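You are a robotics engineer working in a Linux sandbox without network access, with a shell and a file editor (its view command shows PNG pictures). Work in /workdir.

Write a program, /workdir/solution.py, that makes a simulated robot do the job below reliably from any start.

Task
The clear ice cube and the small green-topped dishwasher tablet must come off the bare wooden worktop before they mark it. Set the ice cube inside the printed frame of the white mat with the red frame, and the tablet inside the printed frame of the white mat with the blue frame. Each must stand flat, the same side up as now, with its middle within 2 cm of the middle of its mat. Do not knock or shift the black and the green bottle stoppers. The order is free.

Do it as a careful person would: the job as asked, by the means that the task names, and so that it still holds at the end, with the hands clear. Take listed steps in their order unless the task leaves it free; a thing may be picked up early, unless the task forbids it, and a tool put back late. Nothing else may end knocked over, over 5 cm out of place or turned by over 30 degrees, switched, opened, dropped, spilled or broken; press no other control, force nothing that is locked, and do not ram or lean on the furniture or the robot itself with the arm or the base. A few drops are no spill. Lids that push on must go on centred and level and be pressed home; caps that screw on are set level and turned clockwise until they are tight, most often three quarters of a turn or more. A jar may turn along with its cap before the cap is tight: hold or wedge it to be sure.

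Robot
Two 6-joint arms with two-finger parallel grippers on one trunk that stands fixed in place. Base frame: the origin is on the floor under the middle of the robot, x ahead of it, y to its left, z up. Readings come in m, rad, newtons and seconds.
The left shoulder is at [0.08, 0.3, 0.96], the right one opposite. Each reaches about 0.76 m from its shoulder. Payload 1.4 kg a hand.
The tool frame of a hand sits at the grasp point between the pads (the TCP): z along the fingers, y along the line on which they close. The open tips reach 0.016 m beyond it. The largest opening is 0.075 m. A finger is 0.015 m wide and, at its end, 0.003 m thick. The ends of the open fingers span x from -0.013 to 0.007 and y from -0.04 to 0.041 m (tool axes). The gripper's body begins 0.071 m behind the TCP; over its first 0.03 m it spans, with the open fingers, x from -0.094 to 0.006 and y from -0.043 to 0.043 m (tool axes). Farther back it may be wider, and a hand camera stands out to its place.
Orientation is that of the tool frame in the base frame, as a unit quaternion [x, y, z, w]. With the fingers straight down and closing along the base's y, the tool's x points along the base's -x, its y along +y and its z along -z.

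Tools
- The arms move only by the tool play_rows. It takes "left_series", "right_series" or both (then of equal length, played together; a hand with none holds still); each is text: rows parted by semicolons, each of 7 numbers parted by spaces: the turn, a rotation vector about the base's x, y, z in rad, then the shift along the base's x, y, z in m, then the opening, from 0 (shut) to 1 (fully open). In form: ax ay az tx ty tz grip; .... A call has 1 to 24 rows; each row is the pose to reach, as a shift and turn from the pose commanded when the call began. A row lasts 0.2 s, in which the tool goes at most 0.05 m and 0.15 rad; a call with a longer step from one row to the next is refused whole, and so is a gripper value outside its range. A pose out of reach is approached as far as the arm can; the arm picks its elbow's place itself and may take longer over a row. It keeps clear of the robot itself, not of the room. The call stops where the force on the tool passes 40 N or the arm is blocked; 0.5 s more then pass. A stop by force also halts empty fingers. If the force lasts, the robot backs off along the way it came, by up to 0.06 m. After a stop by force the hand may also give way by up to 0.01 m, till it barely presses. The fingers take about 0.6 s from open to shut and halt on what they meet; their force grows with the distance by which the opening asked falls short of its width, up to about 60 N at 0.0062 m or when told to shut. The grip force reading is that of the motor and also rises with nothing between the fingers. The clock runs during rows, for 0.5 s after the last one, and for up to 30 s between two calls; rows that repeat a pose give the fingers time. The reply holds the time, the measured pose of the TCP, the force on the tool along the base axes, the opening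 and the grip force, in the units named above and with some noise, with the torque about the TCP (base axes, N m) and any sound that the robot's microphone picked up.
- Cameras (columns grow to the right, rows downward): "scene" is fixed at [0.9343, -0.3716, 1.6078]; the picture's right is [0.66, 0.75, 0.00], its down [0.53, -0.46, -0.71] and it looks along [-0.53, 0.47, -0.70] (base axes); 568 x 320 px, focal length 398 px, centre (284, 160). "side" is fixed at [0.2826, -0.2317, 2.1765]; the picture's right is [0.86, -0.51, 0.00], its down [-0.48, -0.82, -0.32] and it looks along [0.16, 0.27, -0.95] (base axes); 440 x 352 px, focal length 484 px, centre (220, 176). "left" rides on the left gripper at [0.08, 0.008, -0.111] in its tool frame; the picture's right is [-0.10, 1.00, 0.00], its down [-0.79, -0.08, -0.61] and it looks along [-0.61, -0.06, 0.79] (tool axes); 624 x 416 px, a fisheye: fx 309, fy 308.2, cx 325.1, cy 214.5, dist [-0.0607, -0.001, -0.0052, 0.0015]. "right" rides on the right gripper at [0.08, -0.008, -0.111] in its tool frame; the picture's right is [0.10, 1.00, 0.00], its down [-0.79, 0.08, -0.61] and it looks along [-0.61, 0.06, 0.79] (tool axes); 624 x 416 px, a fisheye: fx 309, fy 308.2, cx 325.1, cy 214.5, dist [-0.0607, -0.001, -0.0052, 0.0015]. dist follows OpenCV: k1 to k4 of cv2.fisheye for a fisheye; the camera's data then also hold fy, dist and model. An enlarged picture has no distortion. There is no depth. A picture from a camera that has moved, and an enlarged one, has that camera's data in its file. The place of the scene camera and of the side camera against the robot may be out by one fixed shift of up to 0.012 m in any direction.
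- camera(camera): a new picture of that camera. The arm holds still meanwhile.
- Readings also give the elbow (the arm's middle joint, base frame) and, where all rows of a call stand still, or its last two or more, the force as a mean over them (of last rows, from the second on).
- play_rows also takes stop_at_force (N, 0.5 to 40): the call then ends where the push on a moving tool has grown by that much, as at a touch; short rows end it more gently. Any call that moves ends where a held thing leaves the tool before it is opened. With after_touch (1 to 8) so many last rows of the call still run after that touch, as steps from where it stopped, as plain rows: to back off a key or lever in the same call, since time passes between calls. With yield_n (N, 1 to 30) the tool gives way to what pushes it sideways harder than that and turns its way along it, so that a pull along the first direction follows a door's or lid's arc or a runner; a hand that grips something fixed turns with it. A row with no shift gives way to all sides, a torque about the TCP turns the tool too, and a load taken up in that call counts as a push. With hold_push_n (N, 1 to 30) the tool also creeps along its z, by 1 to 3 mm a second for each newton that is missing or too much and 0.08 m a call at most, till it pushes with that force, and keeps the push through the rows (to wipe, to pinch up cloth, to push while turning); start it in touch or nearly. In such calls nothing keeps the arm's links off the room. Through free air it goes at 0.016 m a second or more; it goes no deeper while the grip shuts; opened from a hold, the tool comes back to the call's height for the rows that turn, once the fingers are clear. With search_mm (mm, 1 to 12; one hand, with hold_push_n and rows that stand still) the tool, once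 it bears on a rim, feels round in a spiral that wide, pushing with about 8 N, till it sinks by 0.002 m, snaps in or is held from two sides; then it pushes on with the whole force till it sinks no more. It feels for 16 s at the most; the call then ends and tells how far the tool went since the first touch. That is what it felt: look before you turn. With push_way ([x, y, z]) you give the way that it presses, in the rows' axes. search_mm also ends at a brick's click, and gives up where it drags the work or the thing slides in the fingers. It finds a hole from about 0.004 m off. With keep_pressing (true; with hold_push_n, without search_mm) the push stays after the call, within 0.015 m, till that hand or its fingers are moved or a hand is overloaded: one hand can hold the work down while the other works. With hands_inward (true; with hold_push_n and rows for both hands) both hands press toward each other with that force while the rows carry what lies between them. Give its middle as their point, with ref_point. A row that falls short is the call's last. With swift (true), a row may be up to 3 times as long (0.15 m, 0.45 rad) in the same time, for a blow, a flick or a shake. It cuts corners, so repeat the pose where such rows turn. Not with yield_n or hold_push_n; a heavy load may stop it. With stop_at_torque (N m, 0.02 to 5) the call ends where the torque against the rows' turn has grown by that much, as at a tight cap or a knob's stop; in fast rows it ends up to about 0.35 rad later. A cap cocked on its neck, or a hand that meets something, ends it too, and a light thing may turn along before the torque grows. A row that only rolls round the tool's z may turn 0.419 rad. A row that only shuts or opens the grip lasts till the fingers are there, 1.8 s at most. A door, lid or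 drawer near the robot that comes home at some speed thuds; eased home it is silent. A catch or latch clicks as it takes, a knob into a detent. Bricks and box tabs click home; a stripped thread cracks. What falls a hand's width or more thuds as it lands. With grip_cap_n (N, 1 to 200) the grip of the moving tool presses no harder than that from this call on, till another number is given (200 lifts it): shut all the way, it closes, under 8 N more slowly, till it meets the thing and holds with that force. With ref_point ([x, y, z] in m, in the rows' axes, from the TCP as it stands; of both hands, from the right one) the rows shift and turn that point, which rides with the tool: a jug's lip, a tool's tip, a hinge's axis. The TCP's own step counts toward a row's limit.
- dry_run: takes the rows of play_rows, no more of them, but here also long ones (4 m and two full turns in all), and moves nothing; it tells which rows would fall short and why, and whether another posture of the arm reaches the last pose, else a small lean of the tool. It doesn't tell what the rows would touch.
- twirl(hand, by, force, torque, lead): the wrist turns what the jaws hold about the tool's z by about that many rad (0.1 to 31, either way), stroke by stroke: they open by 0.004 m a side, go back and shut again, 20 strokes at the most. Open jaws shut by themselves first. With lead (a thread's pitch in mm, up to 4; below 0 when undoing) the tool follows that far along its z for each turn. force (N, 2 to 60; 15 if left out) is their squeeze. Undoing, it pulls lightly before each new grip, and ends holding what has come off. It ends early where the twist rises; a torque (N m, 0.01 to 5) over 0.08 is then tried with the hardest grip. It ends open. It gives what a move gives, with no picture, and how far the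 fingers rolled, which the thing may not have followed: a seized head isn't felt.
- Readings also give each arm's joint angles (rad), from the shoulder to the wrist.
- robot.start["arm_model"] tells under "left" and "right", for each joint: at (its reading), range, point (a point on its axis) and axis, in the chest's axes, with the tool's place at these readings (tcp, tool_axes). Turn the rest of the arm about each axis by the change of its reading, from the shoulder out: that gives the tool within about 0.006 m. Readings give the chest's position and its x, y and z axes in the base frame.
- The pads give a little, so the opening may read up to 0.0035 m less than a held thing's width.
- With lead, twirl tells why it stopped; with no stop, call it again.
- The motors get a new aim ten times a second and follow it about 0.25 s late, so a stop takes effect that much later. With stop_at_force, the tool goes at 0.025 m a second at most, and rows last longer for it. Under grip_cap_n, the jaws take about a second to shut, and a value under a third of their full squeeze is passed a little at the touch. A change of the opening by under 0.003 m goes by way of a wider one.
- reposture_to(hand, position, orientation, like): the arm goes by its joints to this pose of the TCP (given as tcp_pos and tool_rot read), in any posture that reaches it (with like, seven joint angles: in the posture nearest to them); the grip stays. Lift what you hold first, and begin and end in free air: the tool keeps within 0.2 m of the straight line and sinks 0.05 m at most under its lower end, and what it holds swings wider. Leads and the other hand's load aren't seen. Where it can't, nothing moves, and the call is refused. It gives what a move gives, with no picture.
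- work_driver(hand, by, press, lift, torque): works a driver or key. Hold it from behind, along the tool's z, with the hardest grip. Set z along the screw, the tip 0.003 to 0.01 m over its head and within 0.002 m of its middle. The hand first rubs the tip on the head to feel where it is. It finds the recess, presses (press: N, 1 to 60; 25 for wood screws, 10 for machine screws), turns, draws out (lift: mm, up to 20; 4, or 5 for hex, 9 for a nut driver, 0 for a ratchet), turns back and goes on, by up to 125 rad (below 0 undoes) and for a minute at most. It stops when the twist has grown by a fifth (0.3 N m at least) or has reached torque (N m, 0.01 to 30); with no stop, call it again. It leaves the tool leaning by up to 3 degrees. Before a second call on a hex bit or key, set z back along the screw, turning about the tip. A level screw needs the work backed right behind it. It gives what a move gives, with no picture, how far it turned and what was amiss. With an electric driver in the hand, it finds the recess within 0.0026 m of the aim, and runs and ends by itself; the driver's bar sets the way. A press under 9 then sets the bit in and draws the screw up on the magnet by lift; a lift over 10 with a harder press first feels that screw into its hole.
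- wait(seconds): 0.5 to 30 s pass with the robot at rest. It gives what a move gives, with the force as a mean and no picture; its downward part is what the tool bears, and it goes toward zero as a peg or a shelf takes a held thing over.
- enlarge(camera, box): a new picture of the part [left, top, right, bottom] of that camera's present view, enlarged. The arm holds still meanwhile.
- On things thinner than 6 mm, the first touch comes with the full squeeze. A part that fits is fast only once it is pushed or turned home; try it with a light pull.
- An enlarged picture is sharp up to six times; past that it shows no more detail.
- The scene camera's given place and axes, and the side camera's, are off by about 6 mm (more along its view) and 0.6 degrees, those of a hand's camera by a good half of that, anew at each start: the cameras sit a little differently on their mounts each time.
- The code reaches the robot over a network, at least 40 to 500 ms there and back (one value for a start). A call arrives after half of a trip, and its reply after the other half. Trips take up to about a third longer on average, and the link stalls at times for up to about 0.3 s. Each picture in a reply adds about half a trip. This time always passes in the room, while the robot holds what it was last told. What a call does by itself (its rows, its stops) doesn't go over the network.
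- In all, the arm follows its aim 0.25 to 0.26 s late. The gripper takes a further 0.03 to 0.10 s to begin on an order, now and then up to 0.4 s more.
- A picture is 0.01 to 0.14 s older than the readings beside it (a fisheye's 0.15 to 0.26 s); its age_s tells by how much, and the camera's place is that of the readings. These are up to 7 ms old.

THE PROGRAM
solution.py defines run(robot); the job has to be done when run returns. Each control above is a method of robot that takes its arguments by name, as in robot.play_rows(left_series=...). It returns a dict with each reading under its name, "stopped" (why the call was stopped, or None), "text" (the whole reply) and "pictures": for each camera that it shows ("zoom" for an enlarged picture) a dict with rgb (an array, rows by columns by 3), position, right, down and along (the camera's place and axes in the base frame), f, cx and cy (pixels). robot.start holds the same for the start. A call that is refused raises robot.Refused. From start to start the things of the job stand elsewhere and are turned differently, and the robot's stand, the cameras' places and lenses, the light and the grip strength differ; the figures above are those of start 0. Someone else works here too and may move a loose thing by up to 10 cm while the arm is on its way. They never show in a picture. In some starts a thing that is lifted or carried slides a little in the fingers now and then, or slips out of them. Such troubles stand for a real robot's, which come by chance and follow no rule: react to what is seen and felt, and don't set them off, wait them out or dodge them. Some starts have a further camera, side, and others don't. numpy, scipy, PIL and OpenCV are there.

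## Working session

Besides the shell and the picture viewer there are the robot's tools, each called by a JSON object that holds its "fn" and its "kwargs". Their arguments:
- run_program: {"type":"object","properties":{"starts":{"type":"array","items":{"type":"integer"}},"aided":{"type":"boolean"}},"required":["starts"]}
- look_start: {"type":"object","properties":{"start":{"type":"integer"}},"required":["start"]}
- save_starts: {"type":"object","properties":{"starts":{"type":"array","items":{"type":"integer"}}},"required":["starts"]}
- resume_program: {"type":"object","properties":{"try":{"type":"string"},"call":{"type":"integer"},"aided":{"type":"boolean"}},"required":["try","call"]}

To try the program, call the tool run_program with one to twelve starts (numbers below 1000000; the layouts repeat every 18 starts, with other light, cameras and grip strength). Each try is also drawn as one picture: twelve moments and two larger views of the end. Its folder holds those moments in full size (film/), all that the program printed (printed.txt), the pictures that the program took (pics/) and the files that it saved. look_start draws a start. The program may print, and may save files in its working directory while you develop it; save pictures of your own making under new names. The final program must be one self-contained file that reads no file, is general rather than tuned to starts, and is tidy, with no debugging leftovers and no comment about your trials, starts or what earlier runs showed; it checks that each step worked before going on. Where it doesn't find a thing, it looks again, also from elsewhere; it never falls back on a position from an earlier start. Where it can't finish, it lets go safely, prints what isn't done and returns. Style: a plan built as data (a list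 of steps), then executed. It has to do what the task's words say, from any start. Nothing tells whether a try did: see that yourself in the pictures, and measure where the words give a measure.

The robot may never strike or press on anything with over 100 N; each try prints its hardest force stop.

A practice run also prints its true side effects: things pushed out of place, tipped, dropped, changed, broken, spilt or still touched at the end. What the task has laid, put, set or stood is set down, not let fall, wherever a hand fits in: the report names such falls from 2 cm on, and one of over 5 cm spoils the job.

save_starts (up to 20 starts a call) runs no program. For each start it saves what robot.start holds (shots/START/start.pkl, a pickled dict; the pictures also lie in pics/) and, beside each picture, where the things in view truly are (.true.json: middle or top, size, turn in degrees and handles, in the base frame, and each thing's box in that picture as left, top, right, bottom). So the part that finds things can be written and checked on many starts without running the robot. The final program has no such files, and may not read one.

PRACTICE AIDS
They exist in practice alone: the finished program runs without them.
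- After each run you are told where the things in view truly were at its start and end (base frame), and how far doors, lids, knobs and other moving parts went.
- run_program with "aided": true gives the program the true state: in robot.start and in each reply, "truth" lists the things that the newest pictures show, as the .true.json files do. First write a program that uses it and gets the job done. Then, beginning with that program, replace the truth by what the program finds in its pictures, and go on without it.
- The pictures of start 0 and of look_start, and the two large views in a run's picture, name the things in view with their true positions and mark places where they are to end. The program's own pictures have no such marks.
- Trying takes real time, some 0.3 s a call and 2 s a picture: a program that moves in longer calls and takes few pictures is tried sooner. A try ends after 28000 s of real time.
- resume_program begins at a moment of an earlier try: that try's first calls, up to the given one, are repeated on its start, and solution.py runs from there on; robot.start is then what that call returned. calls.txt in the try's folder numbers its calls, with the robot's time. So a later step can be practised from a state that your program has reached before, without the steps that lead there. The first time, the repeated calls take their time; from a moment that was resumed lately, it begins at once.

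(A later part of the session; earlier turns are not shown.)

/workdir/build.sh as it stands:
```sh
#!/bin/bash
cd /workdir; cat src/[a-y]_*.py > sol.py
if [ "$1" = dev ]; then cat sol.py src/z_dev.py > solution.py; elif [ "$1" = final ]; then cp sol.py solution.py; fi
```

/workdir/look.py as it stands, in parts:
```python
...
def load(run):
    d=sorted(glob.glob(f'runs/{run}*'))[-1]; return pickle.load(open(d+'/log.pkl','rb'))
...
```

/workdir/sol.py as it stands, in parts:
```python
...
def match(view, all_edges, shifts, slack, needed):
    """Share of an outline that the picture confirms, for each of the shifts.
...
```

```bash
cd /workdir && cat t_plan.py t_hand2.py mont.py; cat runs/012_start10/dev.txt | cut -c1-220 | head -120
```

```text
from sol import *
import pickle,time,sys
LAY=pickle.load(open('layouts.pkl','rb'))
class R: pass
for n in map(int,sys.argv[1:]) if sys.argv[1:] else range(18):
    r=R(); r.start=pickle.load(open(f'shots/{n}/start.pkl','rb')); j=Job(r)
    for k,v in LAY[n].items(): j.belief.place({'green stopper':STOPPERS[0],'black stopper':STOPPERS[1]}.get(k,k),v,0.001)
    out=[]; t=time.time()
    for name in MAT_OF:
        cost,legs=j.planner.legs(name); s=f'{name[:3]} {cost:.1f}'
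        for arm,goal in legs if np.isfinite(cost) else ():
            c=j.planner.choose(arm,name,goal); ob=j.planner.obstacles(name); p=j.planner.pick_pose(name,c.grip,c.twist); pc,h=j.planner.place_choice(arm,goal,c.grip,c.opening,ob); q=j.planner.place_pose(goal,c.grip,h)
            s+=f' {arm.side[0]} l{c.grip.lean/DEG:.0f} ah{c.grip.ahead*1e3:.0f} tw{c.twist/DEG:.0f} op{c.opening*1e3:.0f} r{arm.spare_reach(p)*1e3:.0f}/{arm.spare_reach(q)*1e3:.0f} g{clearance(p,c.opening,ob)*1e3:.0f}/{clearance(q,c.opening,ob)*1e3:.0f}'
            if goal.spot is not None: s+=' via '+str(goal.spot[:2].round(2)); j.belief.place(name,goal.spot,0.001)
        j.belief.place(name,LAY[n][name],0.001)
        out.append(s)
    print(n,' | '.join(out),'%.1fs'%(time.time()-t))
from t_hand import *
np.set_printoptions(precision=1,suppress=True,linewidth=220)
S=[s for s in samples(sorted(glob.glob('runs/01[2-9]_*'))+['runs/011_start7']) if s['load'].name==ICE]
sl=np.arange(-0.004,0.028,0.0005); hs=np.arange(-0.04,0.025,0.0005)
for s in S:
    v=s['view']; px=v.project(face(s,hs,np.linspace(-0.0115,0.0115,24))); s['val']=v.line_strength(px,unit(px[1:2]-px[:1]))
    px=v.project(face(s,hs,np.r_[np.linspace(-0.026,-0.019,6),np.linspace(0.019,0.026,6)])); s['out']=v.line_strength(px,unit(px[1:2]-px[:1]))
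    l,pose=s['load'],s['pose']; lift=(l.foot(pose)[2]-WORKTOP_Z)*UP
    shifts = lift + grid(np.arange(-2, 3) * 0.0007, -sl) @ [pose.frame[:, 1], UP]
    s['ol']=match(v,outline(ICE,l.pose(pose),v.eye-lift),shifts.reshape(-1,3),0.6,0.45).reshape(-1,len(sl)).max(0)
def est(s,q,bands,k,o):
    prof=np.quantile(s['val'],q,axis=1); band=lambda p,lo,hi: np.interp(np.linspace(lo,hi,12)/1e3-sl[:,None],hs,p).mean(1)
    sc=sum(w*band(prof,lo,hi) for lo,hi,w in bands)+k*s['ol']-o*band(s['out'].mean(1),0,5)
    b=sc.argmax(); far=np.abs(sl-sl[b])>0.006
    return sl[b]*1e3,sc[b],sc[b]-sc[far].max()
for q in (0.1,0.25):
  for b in ([(1,7,1),(-6,-1,-1)],[(1,7,1),(-5,-1,-.7),(10,16,-.3)]):
    for k,o in ((0,0.5),(1,0),(2,0),(3,0),(2,0.3)):
        R=np.array([(*est(s,q,b,k,o),s['true']*1e3) for s in S]); e=R[:,0]-R[:,3]
        print(q,len(b),k,o,'err',np.sort(e)[[0,1,2,3,len(e)//2,-4,-3,-2,-1]],'margin',np.sort(R[:,2])[:5]*10)
import sys,cv2,numpy as np,glob
def mont(files,out,cols=3,w=624,h=416):
    ims=[]
    for f in files:
        im=cv2.imread(f) if isinstance(f,str) else f
        k=min(w/im.shape[1],h/im.shape[0]); im=cv2.resize(im,None,fx=k,fy=k,interpolation=cv2.INTER_AREA if k<1 else cv2.INTER_CUBIC)
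        c=np.zeros((h,w,3),np.uint8); c[:im.shape[0],:im.shape[1]]=im[:h,:w]
        if isinstance(f,str): cv2.putText(c,f.split('/')[-1],(5,15),0,0.5,(0,255,255),1)
        ims.append(c)
    while len(ims)%cols: ims.append(np.zeros((h,w,3),np.uint8))
    cv2.imwrite(out,np.vstack([np.hstack(ims[i:i+cols]) for i in range(0,len(ims),cols)]))
if __name__=='__main__': mont(sys.argv[2:],'v/a.png',int(sys.argv[1]))
survey []
    survey #14: red-t* 0.98 [5.1 -14.0]0; bluet* 0.99 [4.4 -12.5]-0; stop1* 0.89 [4.1 -14.1]; ice e* 0.91 [4.3 -13.3]0; tablt* 0.97 [5.5 -9.9]1; stop2* 0.97 [3.2 -10.1]
approach ['right', 'ice cube', '']
      t11 move->[293 -302 14] miss [0.5 0.2 0.0][0.1 -0.2 -0.0] F[0 -1 -3] w75.0 
      t13 move->[258 -303 90] miss [-1.4 0.4 -0.4][-0.1 0.2 0.1] F[3 -0 -1] w75.0 
      t18 move->[550 -6 108] miss [-5.7 0.4 -3.1][-0.5 0.5 0.5] F[-5 -3 -2] w75.0 
    mount [2.9 1.5 -1.5] 0.65
    look e=[-6.6 -2.4 -4.5][0.3 -0.7 -0.3] #19: red-t 0.79 [-10.9 -13.1]-0; bluet 0.98 [-1.4 -10.0]-0; stop1 0.69 [-1.3 -13.7]; ice e 0.99 [1.3 -9.1]0
      t22 move->[548 -2 108] miss [-1.1 1.9 -2.4][-0.0 0.6 0.1] F[-1 -1 1] w75.0 
pick_up ['right', 'ice cube', ''] cost 0.03 lean 42 h 23 ah 5 tw 0 op 58
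      t24 move->[564 8 67] miss [1.2 -0.4 3.7][0.3 -0.5 0.1] F[-1 -2 1] w57.8 
    mount [2.9 1.5 -1.5] 0.65
    look e=[-4.0 -2.4 -3.9][0.5 -2.2 0.2] #28: red-t 0.59 [0.2 -11.3]-1; bluet 0.98 [6.3 -5.7]-0; stop1 0.79 [6.2 -8.6]; ice c MISSED; ice e* 0.95 [4.5 -8.1]-1
SETBACK the ice cube is not where it was
approach ['right', 'tablet', '']
      t31 move->[555 3 90] miss [0.2 -0.4 3.8][0.2 -0.3 0.0] F[-1 -0 -3] w57.8 
      t34 move->[443 -151 105] miss [-0.0 -2.2 -1.4][0.2 0.3 0.0] F[4 2 1] w75.1 
    mount [3.0 1.5 -2.3] 0.68
    look e=[1.3 1.7 -7.6][-1.1 -1.6 -0.1] #31: tablt 0.97 [4.4 -12.0]2; red-t 0.46 [-2.4 -15.1]-0; bluet 0.53 [1.4 -11.2]0; stop1!REJ 0.19 [0.0 -13.9]; stopp MISSED; stop2 0.82 [2.9 -8.5]
      t38 move->[441 -154 105] miss [0.9 2.5 2.7][-0.0 -0.2 0.5] F[2 2 1] w75.1 
pick_up ['right', 'tablet', ''] cost 0.53 lean 38 h 20 ah 4 tw 270 op 64
      t40 move->[465 -161 48] miss [-1.6 0.1 0.8][0.1 -0.4 0.0] F[1 1 2] w64.0 
    mount [3.0 1.5 -2.7] 0.69
    look e=[0.2 -2.8 -7.6][-1.4 -1.8 -0.0] #34: tablt 0.95 [5.1 -6.3]2; bluet 0.13 [1.2 -7.0]1; stop1!REJ 0.06 [-0.6 -9.6]; stopp MISSED
      t43 move->[476 -163 26] miss [-2.1 -0.2 1.9][0.0 -0.4 0.4] F[1 2 2] w64.0 
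    mount [3.0 1.5 -2.7] 0.69
    look e=[0.7 -3.3 -6.8][-1.5 -1.9 -0.0] #36: tablt 0.94 [6.1 -6.1]2; stopp MISSED
      t45 move->[479 -163 20] miss [1.4 0.9 1.5][0.2 -0.1 -0.4] F[2 2 4] w64.0 
      grip w37.6 f16.3 z18.2 F[1 2 2]
      t50 move->[472 -163 34] miss [3.1 4.0 9.5][0.5 -1.2 -0.0] F[-4 -2 -3] w37.6 
      t52 move->[472 -163 34] miss [0.6 -1.2 -0.1][-0.1 0.0 0.2] F[-0 -2 -2] w37.6 
carry ['right', 'tablet', '']
    slide #41 [0.0] lift 16 true [0.1] ah [-5.9] tilt 0 z 16 f17.5
    look e=[0.1 -5.0 -6.6][-1.6 -2.1 0.1] #41: bluet 0.51 [1.8 -6.3]1; stop1!REJ 0.05 [0.1 -9.2]; stopp MISSED
      t55 move->[510 -134 36] miss [-1.1 -1.4 -0.5][-0.6 0.0 -0.1] F[-2 -1 -0] w37.6 
    slide #43 [0.0] lift 19 true [-0.5] ah [-6.5] tilt 1 z 19 f16.8
    look e=[0.3 -5.5 -6.4][-1.8 -2.1 0.3] #43: red-t 0.39 [-1.7 -10.8]0; bluet 0.74 [2.3 -6.6]1; stop1!REJ 0.31 [0.5 -9.2]; stopp MISSED; stop2 0.96 [6.2 -8.8]
      t58 move->[549 -103 36] miss [2.2 -1.6 2.3][-0.0 -0.1 -0.3] F[-5 -3 -3] w37.6 
    slide #45 [-0.5] lift 16 true [-1.3] ah [-5.5] tilt 1 z 17 f17.0
    look e=[2.3 -7.5 -7.1][-1.6 -2.3 -0.2] #45: red-t 0.74 [-2.1 -8.8]0; bluet 0.64 [-0.5 -6.5]1; stop1!REJ 0.30 [-0.6 -8.4]; stopp MISSED; stop2 0.98 [5.4 -8.2]
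      t61 move->[586 -74 36] miss [-0.4 -0.5 -2.1][0.1 -0.1 -0.2] F[6 3 2] w37.6 
    slide #47 [-0.5] lift 20 true [-0.9] ah [-3.9] tilt 2 z 21 f17.1
    look e=[3.4 -5.0 -7.2][-1.5 -2.5 -0.6] #47: red-t 0.92 [-1.8 -6.0]1; bluet 0.99 [0.8 -5.6]1; stop1 0.68 [-0.4 -6.2]
set_down ['right', 'tablet', '']
      t64 move->[590 -72 28] miss [-0.5 -2.5 -5.0][-0.2 0.1 0.0] F[-6 -2 -1] w37.6 
      t65 move->[590 -72 28] miss [-2.6 -2.0 -1.6][-0.4 0.6 0.1] F[1 2 1] w37.6 
      t67 move->[590 -72 28] miss [0.1 1.1 3.3][-0.1 -0.3 -0.2] F[4 2 0] w37.6 
      t69 move->[593 -70 18] miss [-0.0 -0.9 -0.5][0.1 0.1 0.1] F[-5 -3 -1] w37.6 
      grip w64.0 f0.0 z18.6 F[-4 -2 1]
      t73 move->[584 -74 59] miss [-1.5 -0.9 4.7][0.2 -0.4 -0.1] F[1 0 -1] w64.0 
      t75 move->[571 -79 90] miss [-1.7 0.2 -4.1][-0.1 0.6 -0.0] F[1 0 -2] w64.0 
    mount [3.0 1.5 -2.7] 0.69
    look e=[3.7 -5.3 -7.0][-1.4 -2.9 -0.9] #55: tablt 0.91 [3.6 -2.3]-0; red-t 0.99 [-0.9 -4.4]1; bluet 1.00 [1.0 -4.6]0; stop1 0.81 [-0.4 -4.4]; stop2 0.99 [6.5 -5.9]
approach ['right', 'ice cube', '']
      t78 move->[620 9 116] miss [-2.7 2.3 -9.8][-0.6 0.6 0.1] F[0 -1 2] w74.5 
    mount [2.8 1.5 -2.0] 0.89
    look e=[1.4 -5.0 -6.5][-1.4 -2.9 -0.8] #58: stop1 0.80 [0.7 -5.1]; ice e 0.98 [1.3 -3.9]-1
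      t81 move->[621 11 116] miss [-0.7 -2.7 -5.4][-0.3 1.1 0.1] F[-10 -6 -4] w74.5 
pick_up ['right', 'ice cube', ''] cost 2.44 lean 58 h 31 ah 6 tw -8 op 58
      t85 move->[637 19 75] miss [-0.8 -3.3 7.9][0.2 -0.3 -0.4] F[-9 -5 -2] w59.7 
      t87 move->[637 19 75] miss [-1.6 -1.6 8.2][0.2 -0.1 0.1] F[5 3 1] w58.4 
      t89 move->[637 19 75] miss [-0.0 -0.3 4.7][0.0 -0.2 0.1] F[2 2 -0] w58.4 
    look e=[1.5 -2.4 -6.8][-1.5 -2.9 -0.8] #64: stop1 0.72 [2.5 -4.7]; ice e 0.79 [1.5 -4.1]-1
      t92 move->[653 26 37] miss [-2.4 -3.0 -2.8][-0.2 0.3 0.1] F[5 4 1] w58.4 
      t94 move->[653 26 37] miss [-0.5 0.0 -0.5][-0.5 0.9 0.1] F[-13 -7 -3] w58.4 
    look e=[1.5 -2.4 -6.8][-1.5 -2.9 -0.8] #68: tablt!REJ 0.02 [6.3 -3.1]0; table MISSED; blue- MISSED; stopp MISSED; ice e!REJ 0.68 [1.5 -4.1]-1; ice c MISSED
      t98 move->[655 27 31] miss [1.2 2.0 3.0][0.8 -1.1 -0.1] F[4 2 1] w58.4 
      t100 move->[655 27 31] miss [-0.9 -1.4 -7.3][-1.0 1.0 -0.2] F[-2 -1 -1] w58.4 
      t102 move->[655 27 31] miss [-0.0 -1.1 6.8][0.3 -0.7 -0.3] F[4 3 1] w58.4 
      t103 move->[655 27 31] miss [2.0 0.5 3.8][0.2 -0.3 -0.0] F[-9 -4 -2] w58.4 
      grip w31.7 f16.7 z29.5 F[-1 -1 1]
      t109 move->[648 23 45] miss [1.3 2.6 11.9][0.9 -1.5 0.2] F[-7 -4 -4] w31.7 
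SETBACK the right arm was stopped: stopped in row 6 (right hand): the held thing left the tool; the commanded pose is now the measured one
put_aside ['right']
SETBACK the ice cube slipped out of the fingers
      grip w57.7 f0.1 z51.7 F[2 2 1]
      t116 move->[637 18 90] miss [-0.5 -1.0 -4.0][-0.2 0.6 -0.1] F[3 1 -0] w57.7 
    look e=[1.5 -4.8 -6.9][-1.4 -2.9 -0.8] #79: stop1 0.77 [2.4 -4.3]; ice e 0.76 [1.6 -3.9]-7
approach ['right', 'ice cube', '']
      t121 move->[618 4 111] miss [2.7 -0.6 -3.3][-0.0 -0.0 -0.1] F[3 2 -1] w74.9 
    look e=[1.2 -3.1 -7.1][-1.7 -2.9 -1.0] #82: stop1 0.82 [2.5 -4.1]; ice e 0.99 [2.9 -3.4]-2
      t124 move->[618 6 111] miss [0.5 0.8 -9.0][-0.3 0.4 0.1] F[-0 -0 1] w74.9 
pick_up ['right', 'ice cube', ''] cost 1.76 lean 56 h 26 ah 6 tw 0 op 58
      t127 move->[635 14 70] miss [-0.1 0.5 -5.5][-0.3 0.2 -0.1] F[-2 -0 1] w57.5 
      t129 move->[635 14 70] miss [-0.8 -1.8 2.4][0.2 -0.2 -0.2] F[2 1 2] w57.5 
    look e=[1.8 -5.5 -7.4][-1.7 -3.0 -0.8] #87: bluet 0.80 [4.0 -3.5]1; stop1 0.73 [2.2 -3.6]; ice e 0.63 [2.4 -3.8]-2
      t132 move->[649 20 32] miss [2.9 1.6 15.3][0.8 -1.4 -0.1] F[-3 -2 0] w57.5 
      t134 move->[649 20 32] miss [-1.3 -0.6 9.4][0.3 -0.5 0.3] F[6 3 2] w57.5 
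      t136 move->[649 20 32] miss [-0.9 -0.6 -0.6][-0.2 0.3 -0.2] F[-9 -5 -2] w57.5 
    look e=[5.1 -6.5 -7.3][-1.8 -3.6 -0.5] #92: tablt 0.95 [7.0 -2.2]0; bluet 0.56 [3.2 -4.1]1; stop1!REJ 0.42 [2.4 -3.9]; stopp MISSED; ice e 0.91 [2.4 -4.0]-2
      t139 move->[652 22 26] miss [-0.1 -0.1 -6.0][-0.7 0.9 -0.2] F[-6 -2 0] w57.5 
      t141 move->[652 22 26] miss [3.9 2.3 17.8][0.8 -1.6 0.2] F[2 0 -0] w57.6 
      t143 move->[652 22 26] miss [-0.4 -1.3 -17.6][-1.2 1.8 -0.2] F[-3 -2 2] w57.6 
      t144 move->[652 22 26] miss [9.7 4.5 33.9][2.3 -3.7 -0.1] F[4 2 -2] w57.8 
SETBACK the hand doesn't get down to the ice cube
approach ['right', 'ice cube', '']
      t147 move->[634 13 33] miss [-12.6 -5.9 -28.0][-3.0 5.2 0.0] F[-1 -2 1] w57.8 
      t148 move->[632 12 90] miss [4.3 2.1 17.3][1.3 -2.4 -0.1] F[11 6 1] w57.8 
      t150 move->[617 6 116] miss [-0.4 2.6 0.2][-0.2 0.3 0.0] F[-7 -5 -5] w74.8 
    look e=[3.9 -7.1 -8.2][-1.8 -3.9 -0.4] #101: stop1 0.82 [2.3 -3.9]; ice e 0.99 [2.6 -3.7]-2
      t154 move->[618 5 116] miss [1.7 -1.5 -10.9][-0.6 0.9 -0.1] F[-2 -2 -0] w74.8 
pick_up ['right', 'ice cube', ''] cost 2.23 lean 58 h 31 ah 6 tw 0 op 58
      t157 move->[634 13 75] miss [-1.7 -2.8 3.8][-0.2 0.1 -0.5] F[5 5 1] w57.5 
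      t159 move->[634 13 75] miss [0.8 -0.3 0.6][0.2 -0.5 -0.2] F[2 1 -1] w57.5 
    look e=[4.6 -4.4 -8.2][-1.7 -3.9 -0.5] #106: stop1 0.71 [3.2 -3.9]; ice e 0.77 [2.9 -3.8]-1
      t162 move->[650 20 37] miss [1.5 -1.1 -4.7][-0.3 -0.1 0.0] F[-3 -1 0] w57.5 
      t164 move->[650 20 37] miss [-0.4 -0.1 7.0][0.0 -0.1 -0.3] F[-0 0 1] w57.5 
      t166 move->[650 20 37] miss [1.1 -1.4 7.4][0.2 -0.2 -0.0] F[-0 -0 -0] w57.5 
    look e=[4.1 -5.0 -8.4][-1.8 -3.8 -0.5] #111: tablt!REJ 0.36 [7.0 -2.3]-0; table MISSED; bluet 0.28 [3.1 -4.0]1
      t168 move->[653 22 31] miss [-0.4 0.2 2.2][0.4 -0.7 0.1] F[5 3 1] w57.5 
      t170 move->[653 22 31] miss [0.8 0.1 -0.4][-0.1 -0.0 -0.3] F[-10 -6 -3] w57.5 
      grip w31.6 f17.5 z36.2 F[-3 -0 0]
      t176 move->[646 18 52] miss [1.0 0.1 5.4][0.4 -0.5 -0.0] F[1 0 -2] w31.6 
carry ['right', 'ice cube', '']
    slide #117 [0.0] lift 11 true [0.7] ah [0.4] tilt 1 z 10 f17.6
    look e=[3.4 -4.8 -7.2][-1.8 -3.8 -0.6] #117: tablt 0.96 [6.7 -2.6]0; bluet 0.58 [3.2 -4.0]0; stop1 0.65 [3.3 -3.6]
      t178 move->[646 19 54] miss [-1.5 -0.4 -2.7][-0.2 0.3 -0.0] F[1 1 -1] w31.6 
      t181 move->[597 17 54] miss [0.0 0.8 -4.0][-0.6 0.9 -0.2] F[-7 -4 -3] w31.6 
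    slide #121 [2.0] lift 22 true [-1.0] ah [1.3] tilt 2 z 23 f17.5
    look e=[3.4 -4.8 -7.2][-1.8 -3.8 -0.6] #121: table MISSED; blue- MISSED; stopp MISSED
```

```bash
cd /workdir && ./build.sh dev && python3 t_plan.py; python3 -c "
import pickle,numpy as np
L=pickle.load(open('layouts.pkl','rb'))
for n in range(18): print(n,{k[:5]:tuple(np.round(v[:2],3).tolist()) for k,v in L[n].items()})
"; python3 - <<'E'
import pickle
s=pickle.load(open('/workdir/shots/0/start.pkl','rb'))
print(s['arm_model']['left'])
E
```

```text
0 ice 0.2 l l40 ah4 tw0 op58 r28/130 g30/111 | tab 1.5 l l52 ah6 tw180 op53 r105/2 g29/19 0.7s
1 ice 0.0 r l36 ah4 tw180 op58 r108/23 g26/150 | tab 0.3 r l38 ah4 tw180 op53 r209/50 g107/39 0.7s
2 ice 0.0 l l38 ah4 tw180 op58 r132/103 g125/134 | tab 0.8 r l48 ah5 tw98 op64 r21/48 g24/190 0.6s
3 ice inf | tab 6.2 l l50 ah5 tw278 op64 r16/24 g9/49 via [0.63 0.02] r l52 ah6 tw90 op64 r15/52 g102/158 1.3s
4 ice 0.2 l l38 ah4 tw270 op58 r33/129 g68/191 | tab 0.4 r l46 ah5 tw270 op64 r70/23 g93/99 0.7s
5 ice 0.4 l l38 ah4 tw270 op58 r99/121 g83/146 | tab 0.1 r l48 ah5 tw180 op53 r93/25 g40/161 0.7s
6 ice 0.8 l l54 ah6 tw188 op58 r18/96 g60/134 | tab 0.4 r l48 ah5 tw270 op64 r64/27 g83/90 0.6s
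7 ice 0.2 l l38 ah4 tw180 op58 r87/91 g111/78 | tab 0.3 r l40 ah4 tw180 op53 r28/68 g48/126 0.8s
8 ice 0.0 r l36 ah4 tw270 op58 r104/83 g36/28 | tab 0.3 r l38 ah4 tw90 op64 r194/157 g77/47 0.8s
9 ice 0.4 l l48 ah5 tw270 op58 r26/50 g59/154 | tab 0.4 r l38 ah4 tw90 op64 r72/61 g86/101 0.7s
10 ice 0.0 r l44 ah5 tw90 op58 r25/48 g33/62 | tab 0.6 r l38 ah4 tw270 op64 r138/29 g144/25 0.8s
11 ice 2.3 l l54 ah6 tw-8 op58 r3/153 g19/28 | tab 0.4 l l44 ah5 tw0 op53 r106/27 g128/89 0.7s
12 ice 0.2 l l50 ah5 tw180 op58 r26/58 g36/234 | tab 0.5 r l40 ah4 tw180 op53 r32/26 g17/88 0.7s
13 ice 0.3 l l46 ah5 tw270 op58 r21/180 g96/197 | tab 1.1 r l52 ah6 tw0 op53 r178/8 g164/38 0.7s
14 ice 0.5 r l44 ah5 tw82 op58 r25/58 g25/42 | tab 0.3 r l38 ah4 tw180 op53 r89/98 g57/68 0.8s
15 ice 0.3 l l42 ah5 tw90 op58 r25/56 g64/132 | tab 0.1 r l46 ah5 tw0 op53 r110/21 g104/41 0.7s
16 ice 0.0 l l38 ah4 tw90 op58 r37/97 g26/70 | tab 2.0 r l48 ah5 tw8 op53 r47/167 g10/104 0.7s
17 ice 0.6 r l50 ah5 tw98 op58 r37/25 g20/107 | tab 0.5 r l38 ah4 tw270 op64 r105/105 g90/102 0.7s
0 {'ice c': (0.557, -0.002), 'table': (0.582, 0.11), 'red-f': (0.543, 0.287), 'blue-': (0.594, -0.117), 'black': (0.65, 0.099), 'green': (0.612, 0.014)}
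1 {'ice c': (0.455, -0.011), 'table': (0.369, -0.123), 'red-f': (0.398, 0.175), 'blue-': (0.587, -0.098), 'black': (0.617, -0.014), 'green': (0.691, -0.162)}
2 {'ice c': (0.524, 0.23), 'table': (0.603, 0.029), 'red-f': (0.562, 0.34), 'blue-': (0.658, -0.166), 'black': (0.725, 0.308), 'green': (0.636, 0.088)}
3 {'ice c': (0.619, 0.181), 'table': (0.621, 0.127), 'red-f': (0.836, 0.244), 'blue-': (0.647, -0.082), 'black': (0.802, 0.027), 'green': (0.955, -0.073)}
4 {'ice c': (0.605, 0.153), 'table': (0.535, 0.034), 'red-f': (0.534, 0.31), 'blue-': (0.653, -0.085), 'black': (0.789, 0.22), 'green': (0.68, 0.07)}
5 {'ice c': (0.46, 0.039), 'table': (0.568, -0.054), 'red-f': (0.542, 0.26), 'blue-': (0.681, -0.156), 'black': (0.728, 0.235), 'green': (0.625, 0.072)}
6 {'ice c': (0.667, 0.059), 'table': (0.6, -0.049), 'red-f': (0.636, 0.191), 'blue-': (0.693, -0.254), 'black': (0.787, 0.127), 'green': (0.81, -0.272)}
7 {'ice c': (0.544, 0.144), 'table': (0.575, -0.051), 'red-f': (0.575, 0.26), 'blue-': (0.605, -0.204), 'black': (0.677, 0.263), 'green': (0.674, -0.036)}
8 {'ice c': (0.547, -0.378), 'table': (0.457, -0.282), 'red-f': (0.57, -0.219), 'blue-': (0.47, -0.468), 'black': (0.674, -0.429), 'green': (0.425, -0.606)}
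9 {'ice c': (0.614, 0.056), 'table': (0.575, -0.16), 'red-f': (0.654, 0.163), 'blue-': (0.608, -0.235), 'black': (0.668, -0.051), 'green': (0.731, -0.227)}
10 {'ice c': (0.583, 0.031), 'table': (0.477, -0.158), 'red-f': (0.494, 0.104), 'blue-': (0.596, -0.063), 'black': (0.602, 0.104), 'green': (0.666, -0.265)}
11 {'ice c': (0.729, 0.171), 'table': (0.547, 0.188), 'red-f': (0.584, 0.281), 'blue-': (0.594, -0.01), 'black': (0.812, 0.271), 'green': (0.701, 0.092)}
12 {'ice c': (0.59, -0.063), 'table': (0.628, -0.137), 'red-f': (0.667, 0.242), 'blue-': (0.656, -0.233), 'black': (0.869, 0.051), 'green': (0.882, -0.224)}
13 {'ice c': (0.631, 0.087), 'table': (0.475, -0.172), 'red-f': (0.463, 0.089), 'blue-': (0.722, -0.185), 'black': (0.683, -0.028), 'green': (0.672, -0.314)}
14 {'ice c': (0.62, -0.09), 'table': (0.524, -0.114), 'red-f': (0.544, 0.023), 'blue-': (0.561, -0.204), 'black': (0.663, -0.002), 'green': (0.8, -0.248)}
15 {'ice c': (0.598, 0.064), 'table': (0.554, -0.096), 'red-f': (0.615, 0.151), 'blue-': (0.666, -0.119), 'black': (0.682, -0.024), 'green': (0.766, -0.305)}
16 {'ice c': (0.535, -0.028), 'table': (0.605, -0.059), 'red-f': (0.558, 0.186), 'blue-': (0.531, -0.198), 'black': (0.577, 0.056), 'green': (0.706, -0.138)}
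17 {'ice c': (0.657, -0.093), 'table': (0.502, -0.091), 'red-f': (0.532, 0.139), 'blue-': (0.556, -0.216), 'black': (0.692, 0.143), 'green': (0.702, -0.269)}
{'at': [0.00454, 0.46548, 0.0, 1.62665, 1.04615, 1.56486, -0.00454], 'range': [[-2.58309, 3.01942], [-1.53589, 2.05949], [0.0, 0.0], [0.03491, 3.05433], [-1.53589, 1.53589], [0.03491, 3.10669], [-2.05949, 2.05949]], 'point': [[0.06, 0.3, -0.0409], [0.08, 0.2999, 0.0], [0.08, 0.2999, 0.0], [0.1985, 0.2994, 0.2359], [0.4408, 0.2983, 0.166], [0.4806, 0.2981, 0.0921], [0.4412, 0.2981, 0.0567]], 'axis': [[0.0, 0.0, -1.0], [0.0045, 1.0, 0.0], [0.0, 0.0, 0.0], [0.0045, 1.0, 0.0], [0.0045, 1.0, 0.0], [1.0, -0.0045, 0.0035], [-0.0034, 0.006, 1.0]], 'slides': [False, False, False, False, False, False, False], 'tcp': [0.3977, 0.2977, -0.0745], 'tool_axes': [[-1.0, 0.0089, -0.0035], [0.009, 0.9999, -0.006], [0.0034, -0.006, -1.0]]}
```

```bash
cd /workdir && python3 t_fric3.py 012_start10 55 125 | cut -c1-200
```

```text
56 tu [ 4.3 -8.2] way [ 85.7  23. ] dq [  7.7 -13.4 -31.2] off [ 3.  -7.1] lag [ 0.4  1.6 -2.4] damp [ 1.  -0.2 -1. ] z120 reach5 q [ 0.9  0.5  0.7]
59 tu [-0.7  6.1] way [ -1.2 -11.5] dq [-1.7  6.8 -5.5] off [ 0.5 -6.4] lag [ 0.4  0.7 -0.4] damp [ 0.6  0.2 -0.1] z114 reach8 q [ 0.9  0.6  0.7]
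60 tu [ 2.9 -5.9] way [ 16.5 -46.4] dq [ 8.1 -2.8 -6.2] off [ 1.  -4.5] lag [ 0.5  0.  -0.6] damp [ 0.6 -0.1 -0.4] z60 reach7 q [ 1.   0.6  0.6]
61 tu [ 1.1  3.5] way [-2.3  7.9] dq [-1.1  3.6 -2.8] off [-0.   7.2] lag [-0.7 -0.1  0.1] damp [-0.7 -0.2  0.1] z59 reach8 q [ 1.   0.6  0.6]
62 tu [ 0.  -0.1] way [-2.2  8.2] dq [-0.9  1.   0. ] off [-0.2 11.8] lag [-0.6 -2.   1.6] damp [-1.1 -0.3  0.4] z63 reach9 q [ 1.   0.6  0.6]
65 tu [  3.1 -11.9] way [ 17.1 -33.5] dq [ 11.9 -19.7   3.1] off [-0.5 -2.9] lag [-2.6  8.3 -5.4] damp [ 0.3  0.1 -0.3] z32 reach2 q [ 1.2  0.4  0.6]
66 tu [ 0.  0.] way [-3.5 -2.8] dq [ -6.1  17.8 -11.7] off [-0.9 -3.4] lag [ 1.3 -3.3  3.3] damp [ 0.2  0.1  0.8] z30 reach8 q [ 1.1  0.6  0.5]
69 tu [ 0.  0.] way [ 2.3 -6.5] dq [  6.4 -16.2  12.2] off [ 1.1 -0.5] lag [-0.7  2.5 -2.3] damp [ 0.2 -0.2 -0.6] z20 reach1 q [ 1.2  0.4  0.6]
70 tu [ 0. -0.] way [ 2.  3.] dq [ -4.5  11.4 -10.4] off [-0.4 -7.8] lag [ 1.4 -1.9  1.6] damp [ 0.7  0.2  0.2] z31 reach5 q [ 1.1  0.5  0.5]
71 tu [-0.  0.] way [-1.5 -7.3] dq [ 4.7 -9.6  7.5] off [-1.  -1.1] lag [-1.   2.9 -1.6] damp [-0.   0.2  0.1] z16 reach2 q [ 1.2  0.4  0.6]
72 tu [ 0.  0.] way [-0.6  6.8] dq [-3.7  9.5 -5.6] off [ 1.   2.7] lag [ 0.4 -1.8  0.9] damp [-0.1 -0.3 -0.1] z19 reach5 q [ 1.1  0.5  0.5]
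73 tu [ 0.  0.] way [ 0.  0.] dq [-0.3  0.3 -0.7] off [ 0.4  0.5] lag [ 1.1 -3.3  2.4] damp [-0.  -0.1  0.3] z22 reach6 q [ 1.1  0.5  0.5]
74 tu [-1.9  7.2] way [-7.2 16. ] dq [-2.5  3.6  3. ] off [  0.9  19.6] lag [-2.1  0.3 -0.4] damp [-1.8 -0.5  0.1] z26 reach7 q [ 1.1  0.6  0.5]
75 tu [ 0.  0.] way [  2.4  11.9] dq [-2.9  3.  -3.2] off [ 0.  0.] lag [ 0.  0.  0.] damp [ 0.  0.  0.] z46 reach9 q [ 1.1  0.6  0.5]
76 tu [ 0.  0.] way [ 0.  0.] dq [-0.6  2.1 -1.4] off [ 0.7  1.7] lag [ 0.4 -1.6  1. ] damp [-0.1 -0.2  0. ] z44 reach10 q [ 1.1  0.6  0.5]
77 tu [  0.1  10.5] way [-10.   38.3] dq [-1.9 -9.8 12.6] off [-0.2  8.2] lag [ 0.7 -4.6  3.4] damp [-0.7 -0.3  0.5] z86 reach5 q [ 1.   0.5  0.6]
80 tu [-2.5  3.6] way [-25.2  17.1] dq [-6.4  5.2  9.8] off [-0.6  8.4] lag [ 0.7 -4.5  3.5] damp [-0.8 -0.4  0.6] z107 reach8 q [ 0.9  0.6  0.7]
83 tu [ 0.5 -2.6] way [ 3.4 -3.7] dq [ 1.9 -6.5  3.4] off [ 0.8 -3.1] lag [ 1.3 -2.7  1.8] damp [ 0.4 -0.   0. ] z112 reach4 q [ 0.9  0.5  0.8]
84 tu [ 0.2 -1.6] way [ 19.2 -50. ] dq [  5.3   2.8 -10.8] off [  1.1 -10.2] lag [ 1.8 -1.9  1. ] damp [ 1.1  0.1 -0.2] z67 reach6 q [ 1.   0.5  0.6]
85 tu [-0.2 -0.6] way [ 0.2 -5.5] dq [ 1.9 -2.4  1.1] off [-0.7 -8.4] lag [ 0.2  1.8 -1. ] damp [ 0.7  0.4  0. ] z60 reach4 q [ 1.1  0.5  0.7]
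88 tu [  0.2 -12.8] way [ 15.2 -35.3] dq [ 6.9 -1.3 -6.5] off [ 2.8 -5.9] lag [ 3.  -6.1  2.8] damp [ 1.  -0.5 -0.7] z9 reach4 q [ 1.2  0.5  0.6]
89 tu [ 0.  0.] way [  3.3  15.3] dq [ 1.9 -6.4  2.1] off [ 1.4  3.4] lag [ 1.3 -4.4  2.4] damp [-0.2 -0.3 -0.1] z15 reach2 q [ 1.2  0.4  0.6]
90 tu [ 0.3  0.2] way [-1.4  9.4] dq [-2.4  3.6 -2.1] off [ 0.6  3. ] lag [ 1.3 -4.6  3.1] damp [-0.2 -0.2  0.3] z25 reach3 q [ 1.1  0.5  0.6]
93 tu [ -0.  -10.5] way [ 3.2 -5.1] dq [  5.3 -14.4   7.7] off [  0.4 -13.5] lag [ 15.5 -39.9  24.1] damp [ 1.2  0.4  0.4] z26 reach0 q [ 1.2  0.3  0.7]
94 tu [ 0.  0.] way [-0.1 -6. ] dq [ 3.5 -3.8  4.2] off [ 4.9  4.3] lag [  58.9 -165.5   94. ] damp [-0.1 -0.4 -0.4] z2 reach0 q [ 1.3  0.3  0.7]
95 tu [ 0.1 -0.1] way [  4.5  17.8] dq [-3.6  0.9 -2.6] off [  4.1 -13.5] lag [  58.3 -159.2   91.8] damp [ 1.4  0.3  0.1] z37 reach-0 q [ 1.2  0.3  0.7]
96 tu [-0.1  0.1] way [ -1.  -17.6] dq [ 4.3  0.5  4.5] off [ 14.7  20.5] lag [  66.5 -190.2  106.1] damp [-0.8 -1.9 -2.2] z-14 reach0 q [ 1.3  0.3  0.7]
97 tu [  1.6  16. ] way [-10.  40.] dq [-6.5 -1.1  0.4] off [ 2.4  8.5] lag [ 125.  -353.   205.5] damp [-1.2  0.6  2.4] z54 reach-0 q [ 1.2  0.3  0.7]
98 tu [  1.1  11.5] way [-15.6  29.8] dq [-9.8 18.7 -1.3] off [  8.3  37.4] lag [ 14.3 -50.7  32. ] damp [-2.4 -3.   1.2] z66 reach3 q [ 1.1  0.5  0.7]
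99 tu [-2.1 -7.3] way [-10.9  43.3] dq [-9.9 13.2 -5.6] off [  7.2  30.3] lag [ 10.8 -38.7  26.7] damp [-1.2 -4.1  2.5] z109 reach9 q [ 0.9  0.6  0.7]
102 tu [ 0.1 -0.1] way [ 0.8 -1.8] dq [ 1.1 -5.8  4.2] off [  8.1  19.3] lag [ 14.9 -47.   31.4] damp [-0.3 -3.4  2.1] z118 reach7 q [ 0.9  0.6  0.7]
103 tu [ 1.4 -3.8] way [ 19.2 -51.9] dq [  7.3   0.9 -10.4] off [  6.6  19.3] lag [ 12.1 -40.2  28.4] damp [-0.8 -2.8  2.8] z63 reach7 q [ 1.   0.6  0.6]
104 tu [-2.1  8.3] way [-2.9  3.8] dq [-0.1 -1.5  3.1] off [  5.1  28.3] lag [ 10.5 -38.4  27.1] damp [-1.8 -2.6  2.7] z66 reach6 q [ 1.   0.6  0.6]
107 tu [ 2.6 -8.4] way [ 18.  -36.9] dq [ 7.2 -6.5 -4.9] off [  8.5  15.2] lag [ 15.1 -47.   30.4] damp [-0.5 -2.2  1.3] z34 reach3 q [ 1.1  0.5  0.6]
108 tu [-1.3 -4.2] way [ 0.8 -4.7] dq [ 0.   3.8 -3.8] off [  6.8  18.1] lag [ 12.8 -42.1  29.4] damp [-0.9 -2.2  2.6] z22 reach5 q [ 1.1  0.5  0.5]
109 tu [ 0.  0.] way [-0.4  7. ] dq [ 0.3 -0.5  0.7] off [  7.2  25.5] lag [ 13.4 -46.3  32.5] damp [-1.7 -2.4  3.1] z22 reach5 q [ 1.1  0.5  0.6]
112 tu [ 0.1 -0.1] way [ 3.  1.] dq [  5.5 -15.3   8.9] off [  7.   27.7] lag [  33.  -101.2   62.2] damp [-2.3 -1.1  1.8] z20 reach1 q [ 1.2  0.3  0.6]
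113 tu [-0.  0.] way [-0.2  2.2] dq [-4.9 13.4 -8.7] off [  7.7  27.3] lag [ 13.  -45.2  30.6] damp [-1.8 -2.3  2.3] z23 reach4 q [ 1.1  0.5  0.6]
114 tu [ 0.  0.] way [ 0.  0.] dq [-1.1  1.4 -1.1] off [  7.6  22.4] lag [ 13.3 -44.6  30.6] damp [-1.3 -2.4  2.4] z28 reach5 q [ 1.1  0.5  0.5]
115 tu [-1.9  8.7] way [-7.2 16. ] dq [-3.5  4.9  1.1] off [  6.7  36.5] lag [  9.3 -37.7  27.1] damp [-2.5 -2.9  3.1] z39 reach7 q [ 1.1  0.6  0.6]
118 tu [ 1.9  0.1] way [ 0.1  7.7] dq [ 0.  -2.8  1.5] off [  7.   33.9] lag [ 10.5 -39.7  27.2] damp [-2.2 -2.8  2.3] z49 reach6 q [ 1.1  0.5  0.6]
119 tu [ 0.2 -0. ] way [-44.2  -2.7] dq [-21.7  54.7 -29.3] off [  7.7  29.8] lag [  2.3 -16.9  16.3] damp [-1.1 -5.4  5.4] z50 reach51 q [ 0.8  1.1  0.3]
122 tu [-0.6  5.7] way [-16.7  -2. ] dq [-4.7  9.4 -0.9] off [  8.   33.5] lag [  0.9 -13.7  12.9] damp [-1.6 -5.1  4.5] z50 reach63 q [ 0.7  1.2  0.3]
125 tu [ 0.   1.7] way [-14.7  -3.4] dq [-4.3 10.2 -4.7] off [  7.1  33. ] lag [ -0.2 -10.5  10.2] damp [-1.9 -4.5  3.8] z49 reach78 q [ 0.6  1.4  0.2]
```

```bash
cd /workdir && cat > /tmp/t.py <<'E'
import pickle,glob,re,collections
C=collections.Counter(); ex={}
for d in sorted(glob.glob('runs/0*/log.pkl')):
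    try: L=pickle.load(open(d,'rb'))
    except Exception as e: continue
    if not isinstance(L,dict) or 'calls' not in L: continue
    for i,(n,k,r) in enumerate(L['calls']):
        if n!='play_rows': continue
        lines=[l for l in r['text'].split('\n') if not re.match(r'(time|left_|right_|chest|truth)',l)]
        key=re.sub(r'[-\d.]+','#',' | '.join(lines))[:300]+' STOP:'+re.sub(r'[-\d.]+','#',str(r['stopped']))
        C[key]+=1; ex.setdefault(key,(d,i+1,' | '.join(lines)[:500]))
for k,c in C.most_common(): print(c,k[-120:],'\n    ',ex[k])
E
python3 /tmp/t.py
```

```text
561 right joints allow a turn about the tool's z of: [#, #] STOP:None 
     ('runs/009_start1/log.pkl', 7, "right joints allow a turn about the tool's z of: [2.094, -2.094]")
369 left joints allow a turn about the tool's z of: [#, #] STOP:None 
     ('runs/010_start7/log.pkl', 8, "left joints allow a turn about the tool's z of: [2.094, -2.094]")
4 row #: the arm is stretched; short by # m and # rad) | right joints allow a turn about the tool's z of: [#, #] STOP:None 
     ('runs/012_start10/log.pkl', 93, "right hand out of reach, approached as far as the arm can: row 5 (row 5: the arm is stretched; short by 0.003 m and 0.0 rad) | right joints allow a turn about the tool's z of: [1.92, -2.094]")
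3 easured one STOP:stopped in row # (right hand): the held thing left the tool; the commanded pose is now the measured one 
     ('runs/009_start1/log.pkl', 41, "right joints allow a turn about the tool's z of: [2.094, -2.094] | stopped in row 5 (right hand): the held thing left the tool; the commanded pose is now the measured one")
1 that pose from this posture; short by # m and # rad) | right joints allow a turn about the tool's z of: [#, #] STOP:None 
     ('runs/012_start8/log.pkl', 38, "right hand out of reach, approached as far as the arm can: row 1 (row 1: the arm can't take that pose from this posture; short by 0.0 m and 0.052 rad) | right joints allow a turn about the tool's z of: [1.745, -2.269]")
```

```bash
cd /workdir && cat > /tmp/t.py <<'E'
import pickle,numpy as np
for d,ii in (('012_start10',range(92,99)),('012_start8',range(36,41))):
    L=pickle.load(open(f'runs/{d}/log.pkl','rb'))
    for i in ii:
        n,k,r=L['calls'][i-1]
        if n!='play_rows': continue
        s=[v for kk,v in k.items() if 'series' in kk][0].split(';')
        print(i,len(s),s[0],'|',s[-1], r['time'],r['right_joint angles'],r['right_tcp_pos'],[l for l in r['text'].split('\n') if 'reach' in l])
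E
python3 /tmp/t.py; sed -n 1,40p runs/012_start8/dev.txt | cut -c1-170
```

```text
93 5 -0.00330 0.00629 -0.00376 -0.00012 0.00020 -0.00526 0.77333 |  -0.01857 0.02623 -0.01494 0.00247 0.00220 -0.01562 0.77333 138.8 [0.522, 1.234, 0.0, 0.311, 0.665, 1.672, 0.068] [0.6554, 0.0259, 0.9357] ['right hand out of reach, approached as far as the arm can: row 5 (row 5: the arm is stretched; short by 0.003 m and 0.0 rad)']
94 5 0.00000 0.00000 0.00000 0.00000 0.00000 0.00000 0.77333 |  -0.01230 0.01544 -0.00286 -0.00008 -0.00011 -0.00600 0.77333 140.6 [0.522, 1.286, 0.0, 0.269, 0.707, 1.677, 0.07] [0.6514, 0.0235, 0.9119] []
95 7 0.00110 0.00098 0.00609 -0.00036 0.00072 -0.00005 0.77333 |  0.01595 -0.02566 0.01586 0.00320 0.00374 0.01769 0.77333 142.6 [0.522, 1.232, 0.0, 0.279, 0.681, 1.672, 0.066] [0.6557, 0.0271, 0.9473] ['right hand out of reach, approached as far as the arm can: row 5 (row 5: the arm is stretched; short by 0.009 m and 0.017 rad)']
96 7 -0.00194 -0.00111 -0.00312 0.00028 -0.00057 0.00003 0.77333 |  -0.02409 0.02986 -0.00920 0.00018 -0.00245 -0.01754 0.77333 144.4 [0.524, 1.297, 0.0, 0.284, 0.726, 1.677, 0.066] [0.6456, 0.0213, 0.8958] ['right hand out of reach, approached as far as the arm can: row 5 (row 5: the arm is stretched; short by 0.006 m and 0.017 rad)']
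97 7 0.00619 -0.01071 0.00090 0.00040 0.00093 0.00802 0.77333 |  0.01238 -0.02143 0.00180 -0.00829 -0.00232 0.05603 0.77333 146.6 [0.524, 1.199, 0.0, 0.272, 0.73, 1.677, 0.066] [0.6491, 0.023, 0.9638] ['right hand out of reach, approached as far as the arm can: row 5 (row 5: the arm is stretched; short by 0.015 m and 0.0 rad)']
98 5 0.00566 -0.01007 -0.00019 0.00051 0.00025 0.00577 0.77333 |  0.01132 -0.02014 -0.00038 -0.01313 -0.00615 0.04133 0.77333 148.4 [0.525, 1.052, 0.0, 0.478, 0.717, 1.677, 0.068] [0.6306, 0.0143, 0.9763] []
36 7 -0.00190 -0.00068 0.00261 0.00015 -0.00011 0.00008 0.00000 |  -0.00720 0.00539 0.01066 0.00257 0.00032 -0.01226 0.00000 52.6 [0.185, 0.517, 0.0, 1.449, 0.503, 1.696, 0.201] [0.5688, -0.217, 0.9355] []
37 5 -0.00053 0.00044 -0.00271 -0.00022 0.00026 -0.00007 0.00000 |  -0.00714 0.02300 -0.00931 -0.00377 0.00017 -0.00717 0.00000 54.5 [0.19, 0.522, 0.0, 1.447, 0.497, 1.703, 0.206] [0.5704, -0.2149, 0.9349] []
38 4 0.00000 0.00000 0.00000 0.00000 0.00000 0.00000 0.77333 |  0.00000 0.00000 0.00000 0.00000 0.00000 0.00000 0.77333 56.2 [0.19, 0.522, 0.0, 1.445, 0.497, 1.703, 0.208] [0.5707, -0.2152, 0.9359] ["right hand out of reach, approached as far as the arm can: row 1 (row 1: the arm can't take that pose from this posture; short by 0.0 m and 0.052 rad)"]
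39 6 0.00383 -0.02126 -0.00027 0.00246 0.00104 0.00950 0.77333 |  0.00766 -0.04252 -0.00054 -0.00857 0.00275 0.04899 0.77333 58.4 [0.195, 0.426, 0.0, 1.517, 0.497, 1.703, 0.209] [0.5541, -0.215, 0.9558] []
survey []
    survey #6: red-t* 0.96 [5.0 3.2]0; bluet* 0.99 [4.8 3.4]-0; tablt* 0.95 [4.0 6.5]0; ice e* 0.93 [4.0 5.7]2; stop1* 0.93 [4.7 4.4]; stop2* 0.87 [5.3 5.2]
approach ['right', 'ice cube', '']
      t8 move->[147 -535 90] miss [0.4 0.1 -0.4][-0.2 -0.1 0.1] F[1 -1 -1] w74.9 
      t12 move->[509 -366 108] miss [0.9 2.0 -3.8][0.9 0.3 0.5] F[-5 -1 -3] w74.9 
    mount [-2.1 2.4 -1.0] 0.47
    look e=[0.7 1.8 1.6][-0.3 2.0 -0.4] #10: red-t 0.46 [8.1 6.3]-0; bluet 0.95 [1.6 1.9]-1; stop2 0.87 [1.8 3.6]; ice e 0.97 [-1.0 2.9]0
      t16 move->[504 -367 108] miss [-0.4 -1.1 1.8][-0.2 -0.2 0.1] F[5 1 1] w74.9 
pick_up ['right', 'ice cube', ''] cost 0.01 lean 36 h 23 ah 4 tw 270 op 58
      t19 move->[522 -371 67] miss [-0.8 0.0 -0.8][-0.3 -0.1 0.2] F[-1 1 2] w58.0 
    mount [-2.6 2.5 1.0] 0.61
    look e=[2.0 4.0 2.1][0.3 1.9 -0.7] #14: red-t 0.96 [-3.1 -1.1]0; bluet 0.95 [-2.2 -0.2]-0; stop2 0.84 [-0.1 -0.1]; ice e 0.99 [-2.4 0.3]0
      t22 move->[538 -376 29] miss [-0.1 -0.0 1.0][0.3 -0.1 -0.1] F[-1 1 1] w58.0 
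    mount [-2.6 2.5 1.0] 0.69
    look e=[1.6 4.5 2.0][0.4 1.9 -0.6] #17: red-t 0.89 [-2.8 0.3]0; bluet 0.90 [-2.4 0.0]-0; stop2 0.88 [0.2 -0.5]; ice e 0.90 [-2.4 0.1]0
      t26 move->[541 -377 23] miss [0.5 -0.0 0.8][-0.2 0.3 -0.0] F[0 1 2] w58.0 
      grip w31.9 f15.6 z19.7 F[2 0 -0]
      t32 move->[533 -375 36] miss [0.6 1.1 2.8][-0.4 -0.6 -0.0] F[-0 0 -2] w31.9 
carry ['right', 'ice cube', '']
    slide #22 [-0.5] lift 13 true [0.3] ah [2.2] tilt 1 z 13 f16.1
    look e=[1.8 3.5 2.7][0.5 2.0 -0.6] #22: red-t 0.92 [-2.1 0.0]0; bluet 0.93 [-2.3 -0.8]-0
      t36 move->[540 -325 38] miss [1.8 1.2 3.1][0.1 -0.3 -0.0] F[3 -0 0] w31.9 
    slide #25 [-0.5] lift 15 true [-0.1] ah [2.2] tilt 0 z 15 f15.8
    look e=[2.9 0.9 1.5][0.5 2.2 -0.6] #25: tablt 0.95 [-2.3 1.2]0; red-t 0.95 [-4.7 -0.1]0; bluet 0.90 [-3.7 -1.1]-0
      t40 move->[545 -275 38] miss [0.3 -1.0 1.2][-0.2 -0.1 -0.2] F[-4 -1 -2] w31.9 
    slide #28 [-6.0] lift 17 true [-1.1] ah [4.6] tilt 0 z 18 f16.3
    look e=[2.7 1.5 1.0][0.7 2.0 -0.6] #28: red-t 0.94 [-4.8 0.1]0; stop2 0.88 [-1.8 -0.3]
      t43 move->[549 -246 32] miss [0.2 0.1 -0.0][-0.1 0.1 -0.1] F[-5 -1 -1] w31.9 
    slide #31 [0.0] lift 18 true [6.0] ah [4.3] tilt 1 z 12 f16.3
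    look e=[2.6 1.4 1.2][0.8 2.0 -0.7] #31: red-t 0.97 [-4.4 0.7]0; stop2 0.86 [-1.6 -0.5]
      t46 move->[554 -218 32] miss [-2.1 -0.6 -1.5][0.2 0.1 0.0] F[-4 -2 -1] w31.9 
    slide #34 [0.5] lift 20 true [5.5] ah [5.2] tilt 1 z 14 f15.9
    look e=[2.4 2.0 1.3][0.8 1.9 -0.9] #34: red-t 0.98 [-4.3 2.2]0; stop2 0.68 [-1.2 0.7]
set_down ['right', 'ice cube', '']
      t50 move->[558 -217 24] miss [-1.3 0.7 -2.4][-0.2 0.4 0.3] F[1 0 2] w31.9 
      t53 move->[561 -217 14] miss [-3.3 -0.4 -7.0][-0.3 1.3 -0.2] F[-4 -1 1] w31.9 
      t54 move->[561 -217 14] miss [-4.9 -2.5 -6.4][-0.3 1.5 -0.1] F[-1 -1 4] w31.9 
      grip w57.7 f0.0 z21.0 F[-0 -1 0]
      t58 move->[553 -214 51] miss [3.1 0.5 10.1][-0.4 1.4 -0.2] F[1 -0 -1] w57.7 
    mount [-2.6 2.5 1.0] 0.69
```

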